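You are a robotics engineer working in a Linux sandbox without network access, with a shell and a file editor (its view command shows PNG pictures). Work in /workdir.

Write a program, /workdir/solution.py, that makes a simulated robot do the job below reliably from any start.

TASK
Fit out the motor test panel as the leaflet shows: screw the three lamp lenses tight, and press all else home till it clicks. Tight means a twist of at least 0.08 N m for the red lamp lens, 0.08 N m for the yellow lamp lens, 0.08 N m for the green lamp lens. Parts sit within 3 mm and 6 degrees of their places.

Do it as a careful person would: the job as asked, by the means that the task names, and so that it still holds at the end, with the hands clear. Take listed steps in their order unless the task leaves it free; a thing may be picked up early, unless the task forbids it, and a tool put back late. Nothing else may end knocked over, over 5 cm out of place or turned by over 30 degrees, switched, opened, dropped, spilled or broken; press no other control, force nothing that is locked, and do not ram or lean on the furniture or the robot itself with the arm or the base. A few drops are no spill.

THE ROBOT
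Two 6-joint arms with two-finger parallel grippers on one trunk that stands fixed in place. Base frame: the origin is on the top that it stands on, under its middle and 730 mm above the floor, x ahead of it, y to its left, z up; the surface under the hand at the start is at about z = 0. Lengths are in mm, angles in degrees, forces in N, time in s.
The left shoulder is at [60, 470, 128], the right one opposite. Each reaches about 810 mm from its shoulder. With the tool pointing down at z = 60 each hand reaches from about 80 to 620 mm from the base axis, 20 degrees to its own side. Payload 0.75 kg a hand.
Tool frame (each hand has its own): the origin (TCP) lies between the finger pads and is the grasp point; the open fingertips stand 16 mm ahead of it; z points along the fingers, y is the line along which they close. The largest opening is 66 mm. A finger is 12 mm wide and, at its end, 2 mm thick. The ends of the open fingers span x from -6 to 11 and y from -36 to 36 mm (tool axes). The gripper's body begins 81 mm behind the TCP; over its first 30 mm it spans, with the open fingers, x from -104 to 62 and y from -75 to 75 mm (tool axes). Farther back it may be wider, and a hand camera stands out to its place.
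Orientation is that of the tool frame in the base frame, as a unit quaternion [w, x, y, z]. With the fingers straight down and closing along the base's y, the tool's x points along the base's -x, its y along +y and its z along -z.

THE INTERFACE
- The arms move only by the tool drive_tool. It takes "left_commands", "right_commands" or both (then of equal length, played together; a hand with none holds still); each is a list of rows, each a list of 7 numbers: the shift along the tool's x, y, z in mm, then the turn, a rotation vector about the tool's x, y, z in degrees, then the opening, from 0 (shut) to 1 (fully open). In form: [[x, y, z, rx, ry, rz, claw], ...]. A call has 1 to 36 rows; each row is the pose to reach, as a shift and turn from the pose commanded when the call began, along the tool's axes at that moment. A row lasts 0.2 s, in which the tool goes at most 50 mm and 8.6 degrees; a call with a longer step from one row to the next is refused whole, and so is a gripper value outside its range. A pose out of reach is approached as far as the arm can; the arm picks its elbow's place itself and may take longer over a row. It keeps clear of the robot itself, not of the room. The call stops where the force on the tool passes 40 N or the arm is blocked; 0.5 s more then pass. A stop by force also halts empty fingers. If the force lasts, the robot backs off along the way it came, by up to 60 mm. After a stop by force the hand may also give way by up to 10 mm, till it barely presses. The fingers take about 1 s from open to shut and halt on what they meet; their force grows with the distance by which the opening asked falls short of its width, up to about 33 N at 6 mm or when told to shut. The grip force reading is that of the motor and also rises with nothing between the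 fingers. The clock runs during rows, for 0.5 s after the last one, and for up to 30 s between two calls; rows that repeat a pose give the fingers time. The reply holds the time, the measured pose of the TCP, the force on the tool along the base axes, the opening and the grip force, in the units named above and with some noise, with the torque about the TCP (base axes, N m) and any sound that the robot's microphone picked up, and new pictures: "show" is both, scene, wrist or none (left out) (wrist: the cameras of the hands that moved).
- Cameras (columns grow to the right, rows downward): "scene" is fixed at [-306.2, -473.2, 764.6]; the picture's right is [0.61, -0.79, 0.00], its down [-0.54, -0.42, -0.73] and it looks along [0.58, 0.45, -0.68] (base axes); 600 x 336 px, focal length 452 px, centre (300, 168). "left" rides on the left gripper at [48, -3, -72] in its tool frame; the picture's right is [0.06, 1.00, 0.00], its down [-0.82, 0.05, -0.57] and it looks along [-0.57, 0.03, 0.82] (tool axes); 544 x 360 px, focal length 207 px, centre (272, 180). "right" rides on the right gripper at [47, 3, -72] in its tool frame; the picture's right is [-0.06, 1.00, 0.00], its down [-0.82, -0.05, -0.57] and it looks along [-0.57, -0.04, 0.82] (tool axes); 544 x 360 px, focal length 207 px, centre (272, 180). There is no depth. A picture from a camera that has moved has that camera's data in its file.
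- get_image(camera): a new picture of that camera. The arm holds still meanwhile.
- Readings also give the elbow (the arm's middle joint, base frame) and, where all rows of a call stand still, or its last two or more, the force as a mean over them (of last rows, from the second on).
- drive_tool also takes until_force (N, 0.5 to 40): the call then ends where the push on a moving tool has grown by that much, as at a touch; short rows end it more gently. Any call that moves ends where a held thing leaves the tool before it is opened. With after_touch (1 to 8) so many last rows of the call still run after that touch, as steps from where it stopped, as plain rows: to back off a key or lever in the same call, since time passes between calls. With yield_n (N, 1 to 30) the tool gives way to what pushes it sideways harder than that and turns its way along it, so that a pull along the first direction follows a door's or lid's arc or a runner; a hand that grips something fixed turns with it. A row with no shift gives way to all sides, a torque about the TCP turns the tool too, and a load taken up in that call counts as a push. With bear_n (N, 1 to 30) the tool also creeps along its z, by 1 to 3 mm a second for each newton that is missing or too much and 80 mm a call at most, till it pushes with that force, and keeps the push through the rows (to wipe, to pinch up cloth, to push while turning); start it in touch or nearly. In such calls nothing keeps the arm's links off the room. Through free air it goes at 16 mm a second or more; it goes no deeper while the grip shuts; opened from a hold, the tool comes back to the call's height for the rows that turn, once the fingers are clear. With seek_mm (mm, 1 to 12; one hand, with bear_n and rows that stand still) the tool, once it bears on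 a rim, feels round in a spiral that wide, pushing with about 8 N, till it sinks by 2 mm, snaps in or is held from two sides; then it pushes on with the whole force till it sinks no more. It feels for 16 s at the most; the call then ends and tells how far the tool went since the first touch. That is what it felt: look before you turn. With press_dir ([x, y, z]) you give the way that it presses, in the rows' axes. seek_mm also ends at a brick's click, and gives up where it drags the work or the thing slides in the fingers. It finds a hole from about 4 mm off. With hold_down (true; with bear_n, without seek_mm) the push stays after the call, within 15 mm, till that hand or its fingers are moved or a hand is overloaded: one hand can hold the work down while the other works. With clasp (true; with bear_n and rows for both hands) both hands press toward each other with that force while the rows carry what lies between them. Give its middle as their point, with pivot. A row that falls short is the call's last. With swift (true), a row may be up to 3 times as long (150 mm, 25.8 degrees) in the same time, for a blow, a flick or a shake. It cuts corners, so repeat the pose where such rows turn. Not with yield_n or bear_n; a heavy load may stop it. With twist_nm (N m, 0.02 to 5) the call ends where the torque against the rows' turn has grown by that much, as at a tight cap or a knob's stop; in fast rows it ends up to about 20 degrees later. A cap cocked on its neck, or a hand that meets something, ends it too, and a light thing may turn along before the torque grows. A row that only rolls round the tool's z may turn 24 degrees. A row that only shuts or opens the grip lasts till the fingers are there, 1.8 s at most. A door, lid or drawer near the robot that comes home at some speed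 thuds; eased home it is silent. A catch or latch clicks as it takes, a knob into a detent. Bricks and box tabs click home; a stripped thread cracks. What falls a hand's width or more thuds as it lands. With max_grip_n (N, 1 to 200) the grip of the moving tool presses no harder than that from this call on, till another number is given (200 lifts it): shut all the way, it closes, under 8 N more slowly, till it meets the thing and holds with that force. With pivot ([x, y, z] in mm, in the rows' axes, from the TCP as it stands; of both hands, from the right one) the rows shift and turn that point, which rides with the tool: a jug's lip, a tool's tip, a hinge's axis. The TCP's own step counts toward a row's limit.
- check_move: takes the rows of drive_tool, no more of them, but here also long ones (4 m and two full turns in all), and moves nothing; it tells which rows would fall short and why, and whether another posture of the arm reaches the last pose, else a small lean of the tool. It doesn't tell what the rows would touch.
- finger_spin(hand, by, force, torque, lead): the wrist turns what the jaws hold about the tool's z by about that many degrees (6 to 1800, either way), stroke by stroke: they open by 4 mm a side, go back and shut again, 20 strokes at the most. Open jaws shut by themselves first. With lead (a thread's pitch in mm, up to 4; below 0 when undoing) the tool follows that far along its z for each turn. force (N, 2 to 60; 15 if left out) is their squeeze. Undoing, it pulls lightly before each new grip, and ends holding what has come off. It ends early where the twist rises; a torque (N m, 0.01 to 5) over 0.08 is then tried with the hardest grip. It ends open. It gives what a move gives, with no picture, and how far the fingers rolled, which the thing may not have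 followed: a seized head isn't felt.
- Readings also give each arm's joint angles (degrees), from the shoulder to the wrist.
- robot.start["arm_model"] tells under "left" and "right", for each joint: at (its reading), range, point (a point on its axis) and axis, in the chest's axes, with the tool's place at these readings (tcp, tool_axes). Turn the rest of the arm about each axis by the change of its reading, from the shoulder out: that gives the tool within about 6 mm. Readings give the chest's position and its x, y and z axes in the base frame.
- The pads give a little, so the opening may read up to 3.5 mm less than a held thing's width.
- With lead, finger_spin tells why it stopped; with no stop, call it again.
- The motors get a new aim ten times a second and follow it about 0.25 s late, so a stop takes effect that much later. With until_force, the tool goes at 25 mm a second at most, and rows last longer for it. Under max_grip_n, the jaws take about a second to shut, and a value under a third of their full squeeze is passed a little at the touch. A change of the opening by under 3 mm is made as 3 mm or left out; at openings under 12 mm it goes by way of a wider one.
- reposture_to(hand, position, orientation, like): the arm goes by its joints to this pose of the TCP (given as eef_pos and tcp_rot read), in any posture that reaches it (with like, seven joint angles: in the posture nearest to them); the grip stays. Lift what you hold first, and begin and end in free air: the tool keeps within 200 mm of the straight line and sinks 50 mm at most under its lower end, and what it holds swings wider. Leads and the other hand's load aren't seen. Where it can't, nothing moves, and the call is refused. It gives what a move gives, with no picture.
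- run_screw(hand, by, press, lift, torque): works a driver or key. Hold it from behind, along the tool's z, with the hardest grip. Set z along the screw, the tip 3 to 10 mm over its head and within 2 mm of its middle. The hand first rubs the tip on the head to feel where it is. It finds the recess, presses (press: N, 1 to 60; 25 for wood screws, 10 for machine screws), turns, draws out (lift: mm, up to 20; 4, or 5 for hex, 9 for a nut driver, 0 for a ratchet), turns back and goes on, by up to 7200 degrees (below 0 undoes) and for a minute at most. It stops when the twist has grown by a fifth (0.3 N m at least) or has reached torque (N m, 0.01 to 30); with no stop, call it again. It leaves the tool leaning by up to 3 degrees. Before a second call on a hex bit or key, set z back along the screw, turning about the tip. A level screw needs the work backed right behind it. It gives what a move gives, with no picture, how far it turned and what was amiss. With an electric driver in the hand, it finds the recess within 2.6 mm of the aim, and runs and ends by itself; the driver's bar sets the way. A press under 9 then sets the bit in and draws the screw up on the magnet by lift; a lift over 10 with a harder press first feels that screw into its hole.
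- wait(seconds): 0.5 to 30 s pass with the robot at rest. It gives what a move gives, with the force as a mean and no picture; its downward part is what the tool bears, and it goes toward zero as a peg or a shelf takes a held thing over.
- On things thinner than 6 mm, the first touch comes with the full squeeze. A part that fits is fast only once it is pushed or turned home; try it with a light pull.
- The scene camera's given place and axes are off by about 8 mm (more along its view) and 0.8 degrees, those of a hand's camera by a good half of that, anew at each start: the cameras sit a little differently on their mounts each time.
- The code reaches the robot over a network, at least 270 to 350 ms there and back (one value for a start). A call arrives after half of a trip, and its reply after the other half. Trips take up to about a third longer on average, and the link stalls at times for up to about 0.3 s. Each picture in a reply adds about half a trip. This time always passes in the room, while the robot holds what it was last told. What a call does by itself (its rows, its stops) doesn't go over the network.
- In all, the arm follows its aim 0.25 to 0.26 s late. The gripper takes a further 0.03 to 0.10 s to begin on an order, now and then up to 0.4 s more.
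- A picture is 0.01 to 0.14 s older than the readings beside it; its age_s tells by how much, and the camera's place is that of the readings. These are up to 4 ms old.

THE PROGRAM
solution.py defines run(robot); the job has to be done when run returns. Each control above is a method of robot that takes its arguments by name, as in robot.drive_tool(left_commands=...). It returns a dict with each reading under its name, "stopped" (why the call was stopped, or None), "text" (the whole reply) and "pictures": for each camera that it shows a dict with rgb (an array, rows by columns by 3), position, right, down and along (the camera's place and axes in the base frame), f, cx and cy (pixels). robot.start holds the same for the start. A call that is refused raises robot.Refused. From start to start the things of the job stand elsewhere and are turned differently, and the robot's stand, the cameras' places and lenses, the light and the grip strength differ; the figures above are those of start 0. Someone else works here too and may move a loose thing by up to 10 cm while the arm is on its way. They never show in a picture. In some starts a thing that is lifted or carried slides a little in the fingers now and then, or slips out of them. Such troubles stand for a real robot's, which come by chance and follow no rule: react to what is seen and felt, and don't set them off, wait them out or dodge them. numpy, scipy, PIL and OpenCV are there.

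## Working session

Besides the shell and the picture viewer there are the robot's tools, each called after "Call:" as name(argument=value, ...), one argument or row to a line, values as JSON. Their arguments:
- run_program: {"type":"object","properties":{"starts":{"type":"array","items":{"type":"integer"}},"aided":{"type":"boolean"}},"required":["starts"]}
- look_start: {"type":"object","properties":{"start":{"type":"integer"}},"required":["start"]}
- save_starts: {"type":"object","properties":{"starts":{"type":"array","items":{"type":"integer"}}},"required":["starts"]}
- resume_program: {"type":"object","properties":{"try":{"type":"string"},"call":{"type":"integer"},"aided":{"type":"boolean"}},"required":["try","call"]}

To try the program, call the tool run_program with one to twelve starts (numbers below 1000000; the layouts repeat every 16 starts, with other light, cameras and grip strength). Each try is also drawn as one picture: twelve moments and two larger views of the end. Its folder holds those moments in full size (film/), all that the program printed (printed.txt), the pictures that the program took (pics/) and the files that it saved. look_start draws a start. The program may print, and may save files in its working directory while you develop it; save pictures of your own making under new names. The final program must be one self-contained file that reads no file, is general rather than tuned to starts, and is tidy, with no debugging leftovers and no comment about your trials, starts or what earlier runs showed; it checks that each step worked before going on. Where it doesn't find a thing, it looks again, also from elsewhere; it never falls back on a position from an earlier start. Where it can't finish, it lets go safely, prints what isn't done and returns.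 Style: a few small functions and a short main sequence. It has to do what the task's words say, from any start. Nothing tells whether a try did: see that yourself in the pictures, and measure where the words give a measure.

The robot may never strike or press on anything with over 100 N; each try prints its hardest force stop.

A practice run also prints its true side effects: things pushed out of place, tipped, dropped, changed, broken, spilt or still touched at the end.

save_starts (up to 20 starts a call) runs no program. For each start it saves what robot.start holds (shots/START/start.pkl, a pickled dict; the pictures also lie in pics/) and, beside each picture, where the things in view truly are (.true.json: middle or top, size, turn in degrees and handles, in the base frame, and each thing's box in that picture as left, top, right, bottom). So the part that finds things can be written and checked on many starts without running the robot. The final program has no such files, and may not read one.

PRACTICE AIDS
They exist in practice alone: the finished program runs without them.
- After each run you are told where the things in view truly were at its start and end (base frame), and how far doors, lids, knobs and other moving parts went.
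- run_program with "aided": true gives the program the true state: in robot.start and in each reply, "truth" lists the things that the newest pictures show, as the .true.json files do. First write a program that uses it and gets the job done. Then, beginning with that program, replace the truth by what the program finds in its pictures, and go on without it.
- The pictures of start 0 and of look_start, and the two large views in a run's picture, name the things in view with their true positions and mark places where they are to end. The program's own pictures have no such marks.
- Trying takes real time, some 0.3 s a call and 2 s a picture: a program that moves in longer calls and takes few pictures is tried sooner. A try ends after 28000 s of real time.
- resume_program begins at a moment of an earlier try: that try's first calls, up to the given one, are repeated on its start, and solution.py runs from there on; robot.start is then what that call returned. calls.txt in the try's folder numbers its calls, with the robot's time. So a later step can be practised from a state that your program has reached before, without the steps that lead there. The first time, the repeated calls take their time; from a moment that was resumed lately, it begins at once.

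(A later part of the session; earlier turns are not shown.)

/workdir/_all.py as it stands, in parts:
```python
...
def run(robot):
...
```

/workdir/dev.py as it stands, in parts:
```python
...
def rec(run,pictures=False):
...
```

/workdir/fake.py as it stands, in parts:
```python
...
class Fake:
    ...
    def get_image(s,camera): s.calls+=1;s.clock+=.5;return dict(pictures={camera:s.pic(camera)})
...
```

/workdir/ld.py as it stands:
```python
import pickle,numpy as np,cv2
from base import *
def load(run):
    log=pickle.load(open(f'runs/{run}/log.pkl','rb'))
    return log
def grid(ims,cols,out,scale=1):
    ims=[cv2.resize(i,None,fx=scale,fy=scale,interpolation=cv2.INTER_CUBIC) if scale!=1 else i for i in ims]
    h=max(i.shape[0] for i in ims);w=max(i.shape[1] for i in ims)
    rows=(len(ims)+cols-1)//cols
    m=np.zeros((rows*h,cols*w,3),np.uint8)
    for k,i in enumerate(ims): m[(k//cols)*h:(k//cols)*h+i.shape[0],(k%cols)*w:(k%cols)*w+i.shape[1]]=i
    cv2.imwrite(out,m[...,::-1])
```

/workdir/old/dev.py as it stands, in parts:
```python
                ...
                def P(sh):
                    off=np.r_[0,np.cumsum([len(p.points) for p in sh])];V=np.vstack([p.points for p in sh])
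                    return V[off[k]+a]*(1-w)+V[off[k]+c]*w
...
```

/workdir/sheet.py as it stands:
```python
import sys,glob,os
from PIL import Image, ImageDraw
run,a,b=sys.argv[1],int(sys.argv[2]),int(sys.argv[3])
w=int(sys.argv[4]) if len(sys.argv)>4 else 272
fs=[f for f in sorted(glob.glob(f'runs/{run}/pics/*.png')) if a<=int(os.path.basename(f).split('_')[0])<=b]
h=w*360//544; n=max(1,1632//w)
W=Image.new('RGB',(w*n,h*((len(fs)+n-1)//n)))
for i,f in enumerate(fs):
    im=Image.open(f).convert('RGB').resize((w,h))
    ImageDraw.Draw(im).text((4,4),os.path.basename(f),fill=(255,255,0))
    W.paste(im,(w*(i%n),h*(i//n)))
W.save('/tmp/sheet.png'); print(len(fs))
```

```bash
cd /workdir; cat > a14.py <<'E'
from dev import *
import glob
from multiprocessing import Pool
def one(run):
    try: r=rec(run[5:])
    except Exception as e: return None
    last={}
    for n,a,x in r:
        for t in x.get('truth') or []:
            if t['name']=='cartridge fuse' and 46<t['centre'][2]<53 : last[round(t['centre'][1]/12)]=t
    s=''
    for k,t in sorted(last.items()):
        h=(t['foot_top_z'][1]-t['foot_top_z'][0])/2; r_=np.radians(t['tilt'])
        p=np.degrees(np.arcsin((h-7.2*(abs(np.cos(r_))+abs(np.sin(r_))))/25.5))
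        s+='  | %.0f,%.0f,%.0f y%.0f roll%d p%.1f'%(*t['centre'],t['yaw'],t['tilt'],p)
    return run[5:]+s
with Pool(8) as P:
    for o in P.map(one,sorted(sum([glob.glob('runs/%s*'%a) for a in sys.argv[1:]],[]))):
        if o: print(o)
E
python3 a14.py 013 014 015 016 017
```

```text
013_start64  | 279,88,48 y-90 roll2 p-1.0  | 279,124,48 y-90 roll7 p-0.1  | 280,160,49 y89 roll155 p-0.2
013_start65  | 280,38,49 y-90 roll1 p0.4  | 280,74,48 y90 roll20 p-0.5  | 280,110,48 y90 roll3 p-1.3
013_start66  | 280,88,48 y90 roll3 p-1.3  | 280,124,48 y-90 roll9 p-0.5  | 280,160,49 y-90 roll2 p0.1
013_start67  | 329,38,48 y90 roll4 p-0.4  | 329,74,48 y90 roll3 p-0.2  | 329,110,48 y90 roll4 p-1.5
013_start68  | 329,88,48 y-90 roll6 p0.2  | 329,124,49 y90 roll4 p0.7  | 329,160,48 y90 roll1 p-0.7
013_start69  | 279,138,48 y90 roll4 p-0.4  | 279,174,48 y-90 roll79 p-1.0  | 279,210,48 y-90 roll6 p0.2
013_start70  | 279,38,48 y90 roll1 p0.4  | 280,74,48 y-90 roll5 p-0.7  | 279,110,48 y-90 roll1 p-0.7
013_start71  | 329,38,48 y90 roll6 p0.2  | 329,74,48 y90 roll3 p-1.3  | 329,110,48 y90 roll178 p-1.0
013_start78  | 330,138,48 y90 roll4 p-0.4  | 330,174,48 y90 roll1 p-0.7  | 330,210,48 y90 roll5 p-0.7
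013_start79  | 329,38,49 y90 roll172 p-1.4  | 330,74,48 y-90 roll5 p-0.7  | 329,110,48 y-90 roll20 p-0.5
014_start69
015_start80  | 280,88,48 y-90 roll4 p-0.4  | 280,124,48 y-90 roll4 p-1.5  | 280,160,49 y90 roll160 p0.6
015_start84  | 329,88,48 y90 roll8 p-0.3  | 329,124,48 y-90 roll2 p-1.0  | 329,160,48 y90 roll2 p-1.0
015_start88  | 329,88,48 y90 roll7 p-0.1  | 329,124,48 y-90 roll99 p-0.5  | 329,160,48 y90 roll0 p-0.4
015_start89  | 280,-12,49 y-90 roll7 p-0.1  | 280,24,48 y-90 roll1 p-0.7  | 280,60,48 y90 roll7 p-0.1
015_start90  | 330,188,48 y-90 roll7 p-0.1  | 330,224,48 y90 roll21 p-0.7  | 330,260,48 y-90 roll5 p-0.7
015_start91  | 330,88,48 y-91 roll109 p-0.3  | 329,124,48 y90 roll5 p-0.7  | 329,160,48 y90 roll6 p0.2
015_start92  | 329,38,49 y-90 roll3 p-0.2  | 330,74,48 y90 roll4 p-0.4  | 330,110,48 y90 roll155 p-0.2
015_start93  | 280,88,48 y-90 roll5 p-0.7  | 279,124,48 y90 roll0 p-0.4  | 280,160,48 y-90 roll5 p-0.7
015_start94  | 329,138,48 y-90 roll7 p-0.1  | 329,174,48 y90 roll2 p-1.0  | 329,210,48 y90 roll8 p-0.3
015_start95  | 329,38,48 y90 roll176 p-1.5  | 330,74,48 y-90 roll2 p0.1  | 330,110,49 y-90 roll5 p0.4
016_start100  | 330,88,48 y-90 roll2 p0.1  | 330,124,48 y-90 roll1 p-0.7  | 330,160,48 y-90 roll5 p-0.7
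016_start101  | 279,138,48 y-90 roll3 p-1.3  | 280,174,48 y-90 roll78 p-1.2  | 280,210,48 y-90 roll1 p-0.7
016_start102  | 280,38,48 y90 roll2 p0.1  | 280,74,48 y-90 roll5 p-0.7  | 279,110,48 y-90 roll2 p0.1
016_start103  | 329,38,48 y-90 roll4 p-1.5  | 329,74,48 y90 roll5 p-0.7  | 329,110,48 y90 roll176 p-0.4
016_start104  | 329,88,48 y90 roll1 p-0.7  | 330,124,48 y91 roll96 p0.2  | 329,160,48 y-90 roll1 p0.4
016_start105  | 280,-12,48 y-90 roll7 p1.1  | 280,24,48 y-90 roll2 p-1.0  | 280,60,48 y-90 roll24 p-0.0
016_start96  | 279,87,48 y-90 roll5 p-0.7  | 279,123,48 y-90 roll6 p0.2  | 279,159,49 y90 roll169 p0.1
016_start97  | 280,38,48 y90 roll3 p-1.3  | 280,74,48 y90 roll20 p-0.5  | 280,110,48 y-90 roll23 p-1.0
016_start98  | 280,88,49 y-90 roll1 p-0.7  | 280,124,48 y-90 roll30 p-0.8  | 280,160,48 y-90 roll4 p-0.4
016_start99  | 340,36,51 y93 roll13 p8.7  | 330,74,48 y90 roll12 p-1.2  | 330,110,48 y-90 roll13 p-1.4  | 183,296,50 y32 roll2 p0.1
017_start106  | 330,188,48 y-90 roll4 p-0.4  | 330,224,48 y-90 roll22 p-0.8  | 330,260,48 y-90 roll18 p-0.2
017_start107  | 329,88,48 y90 roll107 p0.0  | 329,124,49 y90 roll5 p-0.7  | 329,160,48 y90 roll1 p0.4
017_start108  | 330,38,48 y90 roll1 p-0.7  | 329,74,48 y90 roll1 p-0.7  | 329,110,48 y-90 roll174 p0.2
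017_start109  | 279,88,48 y-90 roll2 p-1.0  | 279,124,48 y90 roll2 p-1.0  | 279,160,48 y-90 roll4 p-0.4
017_start110  | 329,138,48 y-90 roll6 p0.2  | 330,174,48 y90 roll4 p-0.4  | 330,209,52 y-91 roll8 p5.3  | 330,210,48 y-90 roll0 p-0.4
017_start111  | 329,38,48 y90 roll177 p-0.2  | 329,74,48 y-90 roll10 p-0.8  | 329,110,48 y-90 roll9 p-0.5
017_start115  | 329,38,48 y-90 roll1 p-0.7  | 329,74,48 y-90 roll1 p-0.7  | 329,110,49 y-90 roll4 p0.7
017_start117  | 279,138,48 y-90 roll1 p-0.7  | 279,174,48 y-90 roll6 p0.2  | 280,210,48 y-94 roll84 p0.2
017_start118  | 279,37,48 y90 roll2 p0.1  | 279,73,48 y-90 roll5 p-0.7  | 279,109,48 y90 roll4 p-0.4
017_start119  | 330,38,48 y-90 roll3 p-1.3  | 330,74,48 y-90 roll157 p0.1  | 330,110,48 y-90 roll39 p-0.3
```

```bash
cd /workdir; cp solution.py old/solution_019.py; cat > solution.py <<'E'
def run(robot):
    for cam in ('scene', 'left'):
        r = robot.get_image(camera=cam)
        for t in r.get('truth') or []:
            if 'board' not in t['name']:
                print(cam, t)
E
sed -n 195,235p runs/019_start130/calls.txt | tr '\n' ';'; ls -d runs/*resume* runs/*_r* 2>/dev/null | head -3
```

```text
195 562.6 s drive_tool;196 565.1 s drive_tool;197 567.2 s drive_tool;198 569.0 s drive_tool;199 574.0 s drive_tool;200 575.7 s drive_tool;201 577.3 s drive_tool;202 579.1 s drive_tool;203 581.0 s drive_tool;204 583.0 s drive_tool;205 585.9 s drive_tool;206 588.1 s drive_tool;207 592.9 s drive_tool;208 594.9 s drive_tool;209 596.9 s drive_tool;210 598.5 s drive_tool;211 600.5 s drive_tool;212 604.8 s drive_tool;213 607.3 s drive_tool;214 609.4 s drive_tool;215 611.2 s drive_tool;216 612.8 s drive_tool;217 614.5 s drive_tool;218 616.1 s drive_tool;219 618.1 s drive_tool;220 619.5 s drive_tool;221 621.6 s drive_tool;222 626.4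 s drive_tool;223 627.4 s reposture_to;224 630.1 s drive_tool;225 632.4 s drive_tool;226 638.1 s drive_tool;227 640.1 s drive_tool;228 642.2 s drive_tool;229 643.6 s drive_tool;230 645.6 s drive_tool;231 651.2 s drive_tool;232 653.7 s drive_tool;233 655.6 s drive_tool;234 657.6 s drive_tool;235 659.4 s drive_tool;
```

Call:
resume_program(
  try="019_start130",
  call=521,
  aided=true,
)

```text
start 130: the program ran to its end; ended at 1286 s after 2 calls; force stops 0; side effects: none; picture: runs/020_start130/film.png
truly, at the start (base frame, mm): cartridge fuse middle [191.0, 395.0, 7.0], turned -12.0 degrees; cartridge fuse middle [225.0, 421.0, 16.0], turned 5.0 degrees; cartridge fuse middle [391.0, 301.0, 16.0], turned 11.0 degrees; fuse cover middle [328.0, 425.0, 31.0], turned 108.0 degrees; black capacitor middle [332.0, 238.0, 27.0], turned 16.0 degrees; white capacitor middle [446.0, 445.0, 20.0], turned 54.0 degrees; link plug middle [293.0, -381.0, 7.0], turned -99.0 degrees; link plug middle [211.0, -184.0, 16.0], turned -160.0 degrees; link plug middle [143.0, -208.0, 7.0], turned 163.0 degrees; orange relay middle [420.0, -321.0, 22.0], turned 26.0 degrees; blue timer middle [128.0, -313.0, 17.0], turned -168.0 degrees; red lamp lens middle [270.0, -158.0, 22.0], turned -132.0 degrees; yellow lamp lens middle [415.0, -257.0, 13.0], turned -107.0 degrees; green lamp lens middle [204.0, -376.0, 13.0], turned 58.0 degrees; test panel middle [280.0, 50.0, 26.0], turned -90.0 degrees; relay board middle [285.0, -245.0, 10.0], turned -90.0 degrees
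truly, at the end (base frame, mm): cartridge fuse middle [279.0, 160.0, 48.0], turned 90.0 degrees; cartridge fuse middle [280.0, 124.0, 50.0], turned 90.0 degrees; cartridge fuse middle [280.0, 88.0, 48.0], turned 90.0 degrees; fuse cover middle [280.0, 124.0, 54.0], turned 90.0 degrees; black capacitor middle [352.0, 155.0, 62.0], turned -120.0 degrees; white capacitor middle [352.0, 95.0, 58.0], turned -154.0 degrees; link plug middle [280.0, 15.0, 49.0], turned -90.0 degrees; link plug middle [280.0, -20.0, 49.0], turned -89.0 degrees; link plug middle [280.0, -55.0, 49.0], turned -91.0 degrees; orange relay middle [353.0, 15.0, 62.0], turned -90.0 degrees; blue timer middle [352.0, -50.0, 63.0], turned -90.0 degrees; red lamp lens middle [208.0, 125.0, 50.0], turned -103.0 degrees; yellow lamp lens middle [208.0, 50.0, 50.0], turned -47.0 degrees; green lamp lens middle [208.0, -25.0, 50.0], turned 33.0 degrees; fuse board middle [318.0, 350.0, 12.0], turned -88.0 degrees; relay board middle [282.0, -245.0, 10.0], turned -91.0 degrees
.0], 'yaw': -90.0, 'tilt': 0, 'foot_top_z': [34.0, 91.0]}
scene {'name': 'red lamp lens', 'centre': [208.0, 125.0, 50.0], 'size': [27.0, 27.0, 25.0], 'yaw': -103.0, 'tilt': 0, 'foot_top_z': [37.0, 62.0]}
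scene {'name': 'yellow lamp lens', 'centre': [208.0, 50.0, 50.0], 'size': [27.0, 27.0, 25.0], 'yaw': -47.0, 'tilt': 0, 'foot_top_z': [37.0, 62.0]}
scene {'name': 'green lamp lens', 'centre': [208.0, -25.0, 50.0], 'size': [27.0, 27.0, 25.0], 'yaw': 33.0, 'tilt': 0, 'foot_top_z': [37.0, 62.0]}
left {'name': 'cartridge fuse', 'centre': [279.0, 160.0, 48.0], 'size': [14.0, 51.0, 14.0], 'yaw': 90.0, 'tilt': 2, 'foot_top_z': [41.0, 56.0]}
left {'name': 'cartridge fuse', 'centre': [280.0, 124.0, 50.0], 'size': [14.0, 51.0, 14.0], 'yaw': 90.0, 'tilt': 4, 'foot_top_z': [42.0, 57.0]}
left {'name': 'cartridge fuse', 'centre': [280.0, 88.0, 48.0], 'size': [14.0, 51.0, 14.0], 'yaw': 90.0, 'tilt': 9, 'foot_top_z': [40.0, 56.0]}
left {'name': 'fuse cover', 'centre': [280.0, 124.0, 54.0], 'size': [109.0, 65.0, 43.0], 'yaw': 90.0, 'tilt': 0, 'foot_top_z': [32.0, 75.0]}
left {'name': 'black capacitor', 'centre': [352.0, 155.0, 62.0], 'size': [36.0, 36.0, 60.0], 'yaw': -120.0, 'tilt': 0, 'foot_top_z': [32.0, 92.0]}
left {'name': 'white capacitor', 'centre': [352.0, 95.0, 58.0], 'size': [30.0, 30.0, 52.0], 'yaw': -154.0, 'tilt': 0, 'foot_top_z': [32.0, 84.0]}
left {'name': 'link plug', 'centre': [280.0, 15.0, 49.0], 'size': [13.0, 32.0, 29.0], 'yaw': -90.0, 'tilt': 0, 'foot_top_z': [34.0, 63.0]}
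left {'name': 'link plug', 'centre': [280.0, -20.0, 49.0], 'size': [13.0, 32.0, 29.0], 'yaw': -89.0, 'tilt': 0, 'foot_top_z': [34.0, 63.0]}
left {'name': 'link plug', 'centre': [280.0, -55.0, 49.0], 'size': [13.0, 32.0, 29.0], 'yaw': -91.0, 'tilt': 0, 'foot_top_z': [34.0, 63.0]}
left {'name': 'orange relay', 'centre': [353.0, 15.0, 62.0], 'size': [34.0, 34.0, 54.0], 'yaw': -90.0, 'tilt': 2, 'foot_top_z': [34.0, 90.0]}
left {'name': 'blue timer', 'centre': [352.0, -50.0, 63.0], 'size': [34.0, 34.0, 57.0], 'yaw': -90.0, 'tilt': 0, 'foot_top_z': [34.0, 91.0]}
left {'name': 'red lamp lens', 'centre': [208.0, 125.0, 50.0], 'size': [27.0, 27.0, 25.0], 'yaw': -103.0, 'tilt': 0, 'foot_top_z': [37.0, 62.0]}
left {'name': 'yellow lamp lens', 'centre': [208.0, 50.0, 50.0], 'size': [27.0, 27.0, 25.0], 'yaw': -47.0, 'tilt': 0, 'foot_top_z': [37.0, 62.0]}
left {'name': 'green lamp lens', 'centre': [208.0, -25.0, 50.0], 'size': [27.0, 27.0, 25.0], 'yaw': 33.0, 'tilt': 0, 'foot_top_z': [37.0, 62.0]}
```

Call:
resume_program(
  try="019_start136",
  call=530,
  aided=true,
)

```text
start 136: the program ran to its end; ended at 1263 s after 2 calls; force stops 0; side effects: none; picture: runs/021_start136/film.png
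truly, at the start (base frame, mm): cartridge fuse middle [175.0, 358.0, 7.0], turned 7.0 degrees; cartridge fuse middle [326.0, 307.0, 16.0], turned 127.0 degrees; fuse cover middle [446.0, 390.0, 29.0], turned -20.0 degrees; black capacitor middle [421.0, 250.0, 27.0], turned -173.0 degrees; white capacitor middle [331.0, 558.0, 15.0], turned -79.0 degrees; link plug middle [430.0, -180.0, 16.0], turned -9.0 degrees; link plug middle [373.0, -272.0, 16.0], turned -126.0 degrees; link plug middle [243.0, -235.0, 16.0], turned 91.0 degrees; orange relay middle [441.0, -324.0, 26.0], turned -4.0 degrees; blue timer middle [301.0, -235.0, 26.0], turned -40.0 degrees; red lamp lens middle [343.0, -118.0, 17.0], turned 171.0 degrees; yellow lamp lens middle [433.0, -262.0, 22.0], turned -61.0 degrees; green lamp lens middle [206.0, -169.0, 13.0], turned 3.0 degrees; relay board middle [335.0, -245.0, 10.0], turned -90.0 degrees; test panel middle [330.0, 50.0, 26.0], turned -90.0 degrees; fuse board middle [320.0, 351.0, 12.0], turned -86.0 degrees
truly, at the end (base frame, mm): cartridge fuse middle [329.0, 160.0, 48.0], turned -90.0 degrees; cartridge fuse middle [330.0, 124.0, 49.0], turned 95.0 degrees; cartridge fuse middle [329.0, 88.0, 48.0], turned -90.0 degrees; fuse cover middle [330.0, 124.0, 54.0], turned -90.0 degrees; black capacitor middle [402.0, 155.0, 62.0], turned -125.0 degrees; white capacitor middle [402.0, 95.0, 58.0], turned 16.0 degrees; link plug middle [330.0, -20.0, 49.0], turned -91.0 degrees; link plug middle [330.0, -55.0, 49.0], turned -91.0 degrees; link plug middle [330.0, 15.0, 49.0], turned -90.0 degrees; orange relay middle [402.0, 14.0, 62.0], turned -90.0 degrees; blue timer middle [402.0, -50.0, 63.0], turned -90.0 degrees; red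 lamp lens middle [258.0, 125.0, 50.0], turned 145.0 degrees; yellow lamp lens middle [258.0, 50.0, 50.0], turned 16.0 degrees; green lamp lens middle [258.0, -25.0, 50.0], turned -6.0 degrees; fuse board middle [320.0, 351.0, 12.0], turned -86.0 degrees; relay board middle [335.0, -245.0, 10.0], turned -90.0 degrees
7.0], 'yaw': -90.0, 'tilt': 0, 'foot_top_z': [34.0, 91.0]}
scene {'name': 'red lamp lens', 'centre': [258.0, 125.0, 50.0], 'size': [27.0, 27.0, 25.0], 'yaw': 145.0, 'tilt': 0, 'foot_top_z': [37.0, 62.0]}
scene {'name': 'yellow lamp lens', 'centre': [258.0, 50.0, 50.0], 'size': [27.0, 27.0, 25.0], 'yaw': 16.0, 'tilt': 0, 'foot_top_z': [37.0, 62.0]}
scene {'name': 'green lamp lens', 'centre': [258.0, -25.0, 50.0], 'size': [27.0, 27.0, 25.0], 'yaw': -6.0, 'tilt': 0, 'foot_top_z': [37.0, 62.0]}
left {'name': 'cartridge fuse', 'centre': [329.0, 160.0, 48.0], 'size': [14.0, 51.0, 14.0], 'yaw': -90.0, 'tilt': 5, 'foot_top_z': [41.0, 56.0]}
left {'name': 'cartridge fuse', 'centre': [330.0, 124.0, 49.0], 'size': [14.0, 51.0, 14.0], 'yaw': 95.0, 'tilt': 103, 'foot_top_z': [40.0, 58.0]}
left {'name': 'cartridge fuse', 'centre': [329.0, 88.0, 48.0], 'size': [14.0, 51.0, 14.0], 'yaw': -90.0, 'tilt': 5, 'foot_top_z': [41.0, 56.0]}
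left {'name': 'fuse cover', 'centre': [330.0, 124.0, 54.0], 'size': [109.0, 65.0, 43.0], 'yaw': -90.0, 'tilt': 0, 'foot_top_z': [32.0, 75.0]}
left {'name': 'black capacitor', 'centre': [402.0, 155.0, 62.0], 'size': [36.0, 36.0, 60.0], 'yaw': -125.0, 'tilt': 0, 'foot_top_z': [32.0, 92.0]}
left {'name': 'white capacitor', 'centre': [402.0, 95.0, 58.0], 'size': [30.0, 30.0, 52.0], 'yaw': 16.0, 'tilt': 0, 'foot_top_z': [32.0, 84.0]}
left {'name': 'link plug', 'centre': [330.0, -20.0, 49.0], 'size': [13.0, 32.0, 29.0], 'yaw': -91.0, 'tilt': 0, 'foot_top_z': [34.0, 63.0]}
left {'name': 'link plug', 'centre': [330.0, -55.0, 49.0], 'size': [13.0, 32.0, 29.0], 'yaw': -91.0, 'tilt': 0, 'foot_top_z': [34.0, 63.0]}
left {'name': 'link plug', 'centre': [330.0, 15.0, 49.0], 'size': [13.0, 32.0, 29.0], 'yaw': -90.0, 'tilt': 0, 'foot_top_z': [34.0, 63.0]}
left {'name': 'orange relay', 'centre': [402.0, 14.0, 62.0], 'size': [34.0, 34.0, 54.0], 'yaw': -90.0, 'tilt': 2, 'foot_top_z': [34.0, 90.0]}
left {'name': 'blue timer', 'centre': [402.0, -50.0, 63.0], 'size': [34.0, 34.0, 57.0], 'yaw': -90.0, 'tilt': 0, 'foot_top_z': [34.0, 91.0]}
left {'name': 'red lamp lens', 'centre': [258.0, 125.0, 50.0], 'size': [27.0, 27.0, 25.0], 'yaw': 145.0, 'tilt': 0, 'foot_top_z': [37.0, 62.0]}
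left {'name': 'yellow lamp lens', 'centre': [258.0, 50.0, 50.0], 'size': [27.0, 27.0, 25.0], 'yaw': 16.0, 'tilt': 0, 'foot_top_z': [37.0, 62.0]}
left {'name': 'green lamp lens', 'centre': [258.0, -25.0, 50.0], 'size': [27.0, 27.0, 25.0], 'yaw': -6.0, 'tilt': 0, 'foot_top_z': [37.0, 62.0]}
```

```bash
cd /workdir; grep fuse runs/021_start136/printed.txt; python3 - <<'E'
from PIL import Image, ImageDraw
import glob,os
fs=sorted(glob.glob('runs/019_start135/pics/*.png'))[-21:-15]+sorted(glob.glob('runs/019_start135/pics/*.png'))[-6:]+sorted(glob.glob('runs/019_start138/pics/*.png'))[-20:-8]
W=Image.new('RGB',(408*4,270*6))
for i,f in enumerate(fs):
    im=Image.open(f).convert('RGB').resize((408,270))
    ImageDraw.Draw(im).text((4,4),f[5:17]+' '+os.path.basename(f),fill=(255,255,0))
    W.paste(im,(408*(i%4),270*(i//4)))
W.save('/tmp/sheet.png')
E
```

```text
scene {'name': 'cartridge fuse', 'centre': [329.0, 160.0, 48.0], 'size': [14.0, 51.0, 14.0], 'yaw': -90.0, 'tilt': 5, 'foot_top_z': [41.0, 56.0]}
scene {'name': 'cartridge fuse', 'centre': [330.0, 124.0, 49.0], 'size': [14.0, 51.0, 14.0], 'yaw': 95.0, 'tilt': 103, 'foot_top_z': [40.0, 58.0]}
scene {'name': 'cartridge fuse', 'centre': [329.0, 88.0, 48.0], 'size': [14.0, 51.0, 14.0], 'yaw': -90.0, 'tilt': 5, 'foot_top_z': [41.0, 56.0]}
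scene {'name': 'fuse cover', 'centre': [330.0, 124.0, 54.0], 'size': [109.0, 65.0, 43.0], 'yaw': -90.0, 'tilt': 0, 'foot_top_z': [32.0, 75.0]}
left {'name': 'cartridge fuse', 'centre': [329.0, 160.0, 48.0], 'size': [14.0, 51.0, 14.0], 'yaw': -90.0, 'tilt': 5, 'foot_top_z': [41.0, 56.0]}
left {'name': 'cartridge fuse', 'centre': [330.0, 124.0, 49.0], 'size': [14.0, 51.0, 14.0], 'yaw': 95.0, 'tilt': 103, 'foot_top_z': [40.0, 58.0]}
left {'name': 'cartridge fuse', 'centre': [329.0, 88.0, 48.0], 'size': [14.0, 51.0, 14.0], 'yaw': -90.0, 'tilt': 5, 'foot_top_z': [41.0, 56.0]}
left {'name': 'fuse cover', 'centre': [330.0, 124.0, 54.0], 'size': [109.0, 65.0, 43.0], 'yaw': -90.0, 'tilt': 0, 'foot_top_z': [32.0, 75.0]}
```

View /tmp/sheet.png

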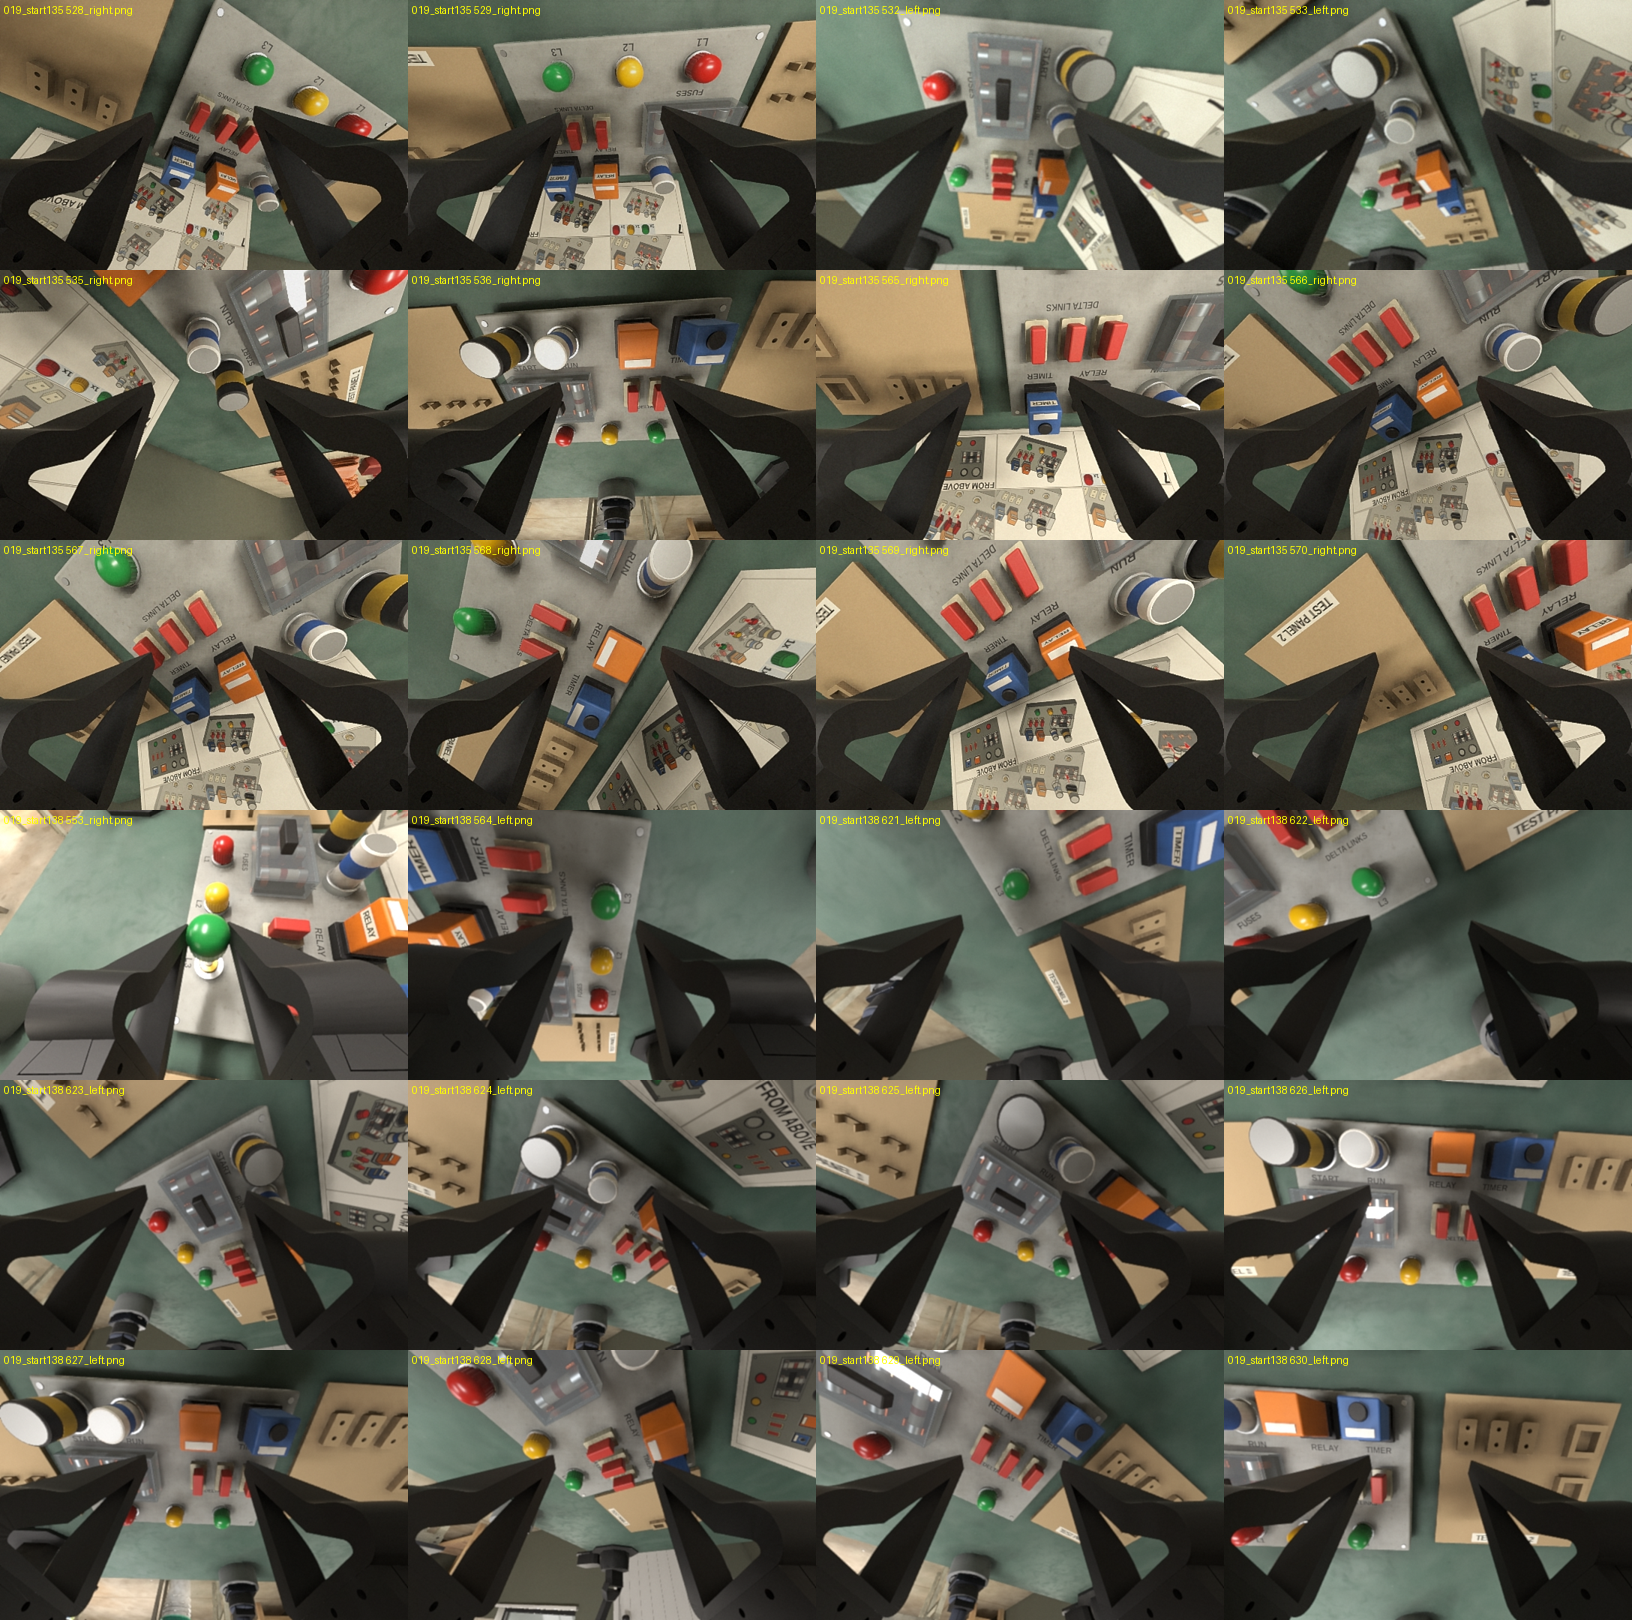

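```bash
cd /workdir; cp old/solution_019.py solution.py; md5sum solution.py runs/019_start130/solution.py runs/018_start120/solution.py; python3 -c "import solution; print('imports ok')"; grep -nE "note\(|truth|open\(|pickle|start [0-9]|np\.load|imread" solution.py; sed -n 1,30p solution.py; python3 sheet.py 019_start138 30 420 204
```

```text
8ea1dd9964459e0b308d603060c74cc4  solution.py
8ea1dd9964459e0b308d603060c74cc4  runs/019_start130/solution.py
8ea1dd9964459e0b308d603060c74cc4  runs/018_start120/solution.py
imports ok
"""Fit out the motor test panel: find each part, stand it up if need be, and push or screw it home."""
import contextlib
import functools
import itertools

import cv2
import numpy as np
from scipy.optimize import least_squares
from scipy.spatial import ConvexHull
from scipy.spatial.transform import Rotation

cv2.setNumThreads(1)

# ---------------------------------------------------------------- poses (4 x 4 matrices; mm and degrees)
X, Y, Z = np.eye(3)
DOWN = np.diag([-1.0, 1.0, -1.0])


def rot(vector):
    return cv2.Rodrigues(np.radians(np.asarray(vector, float)))[0]


def rotvec(R):
    return np.degrees(Rotation.from_matrix(R[:3, :3]).as_rotvec())


def pose(R=np.eye(3), p=(0, 0, 0)):
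    T = np.eye(4)
    T[:3, :3], T[:3, 3] = R, p
    return T
93
```

View /tmp/sheet.png

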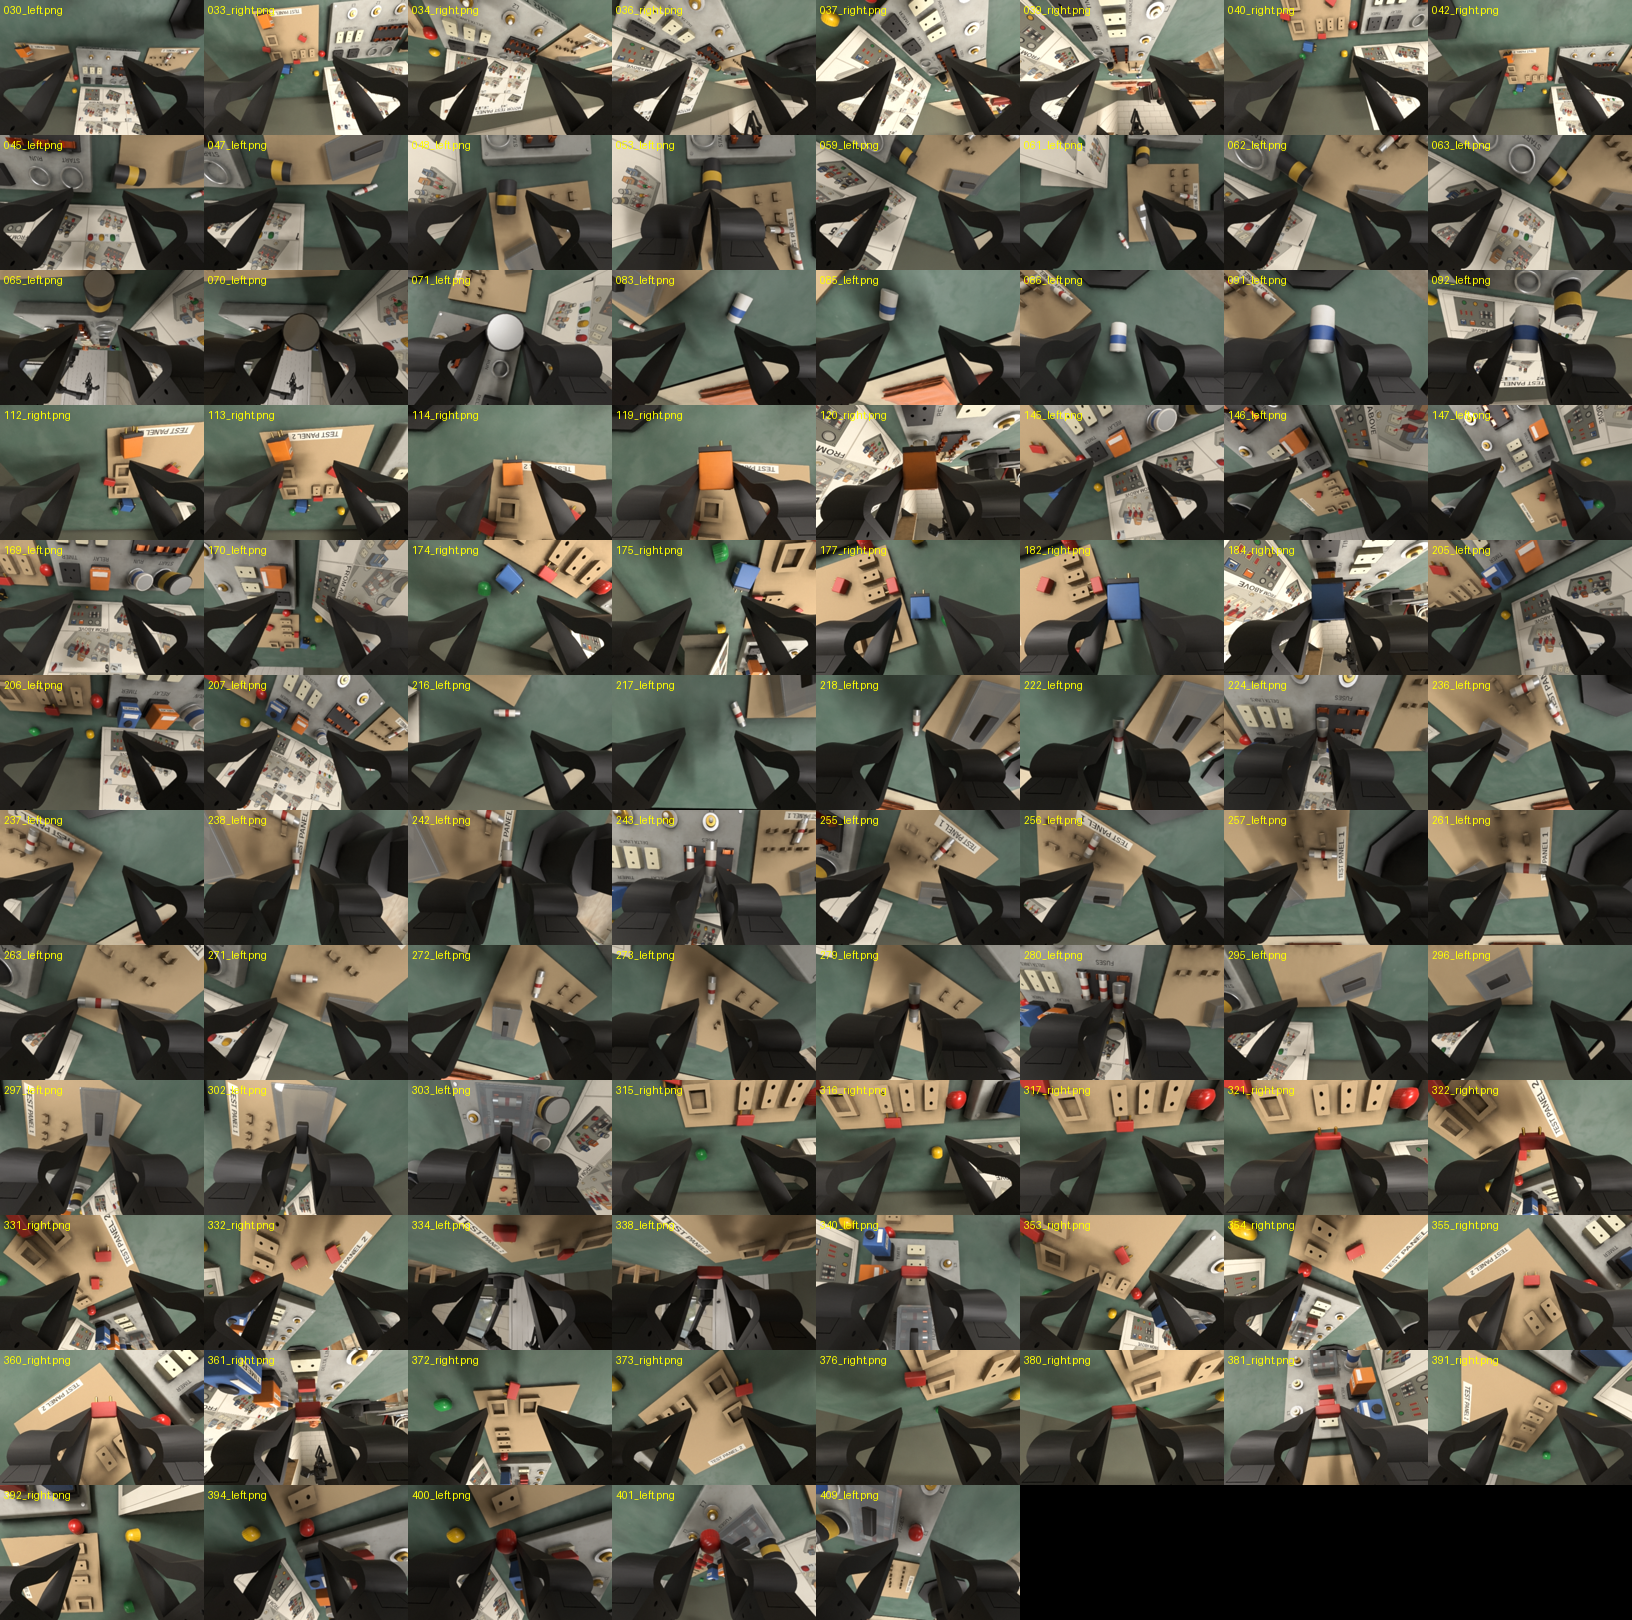

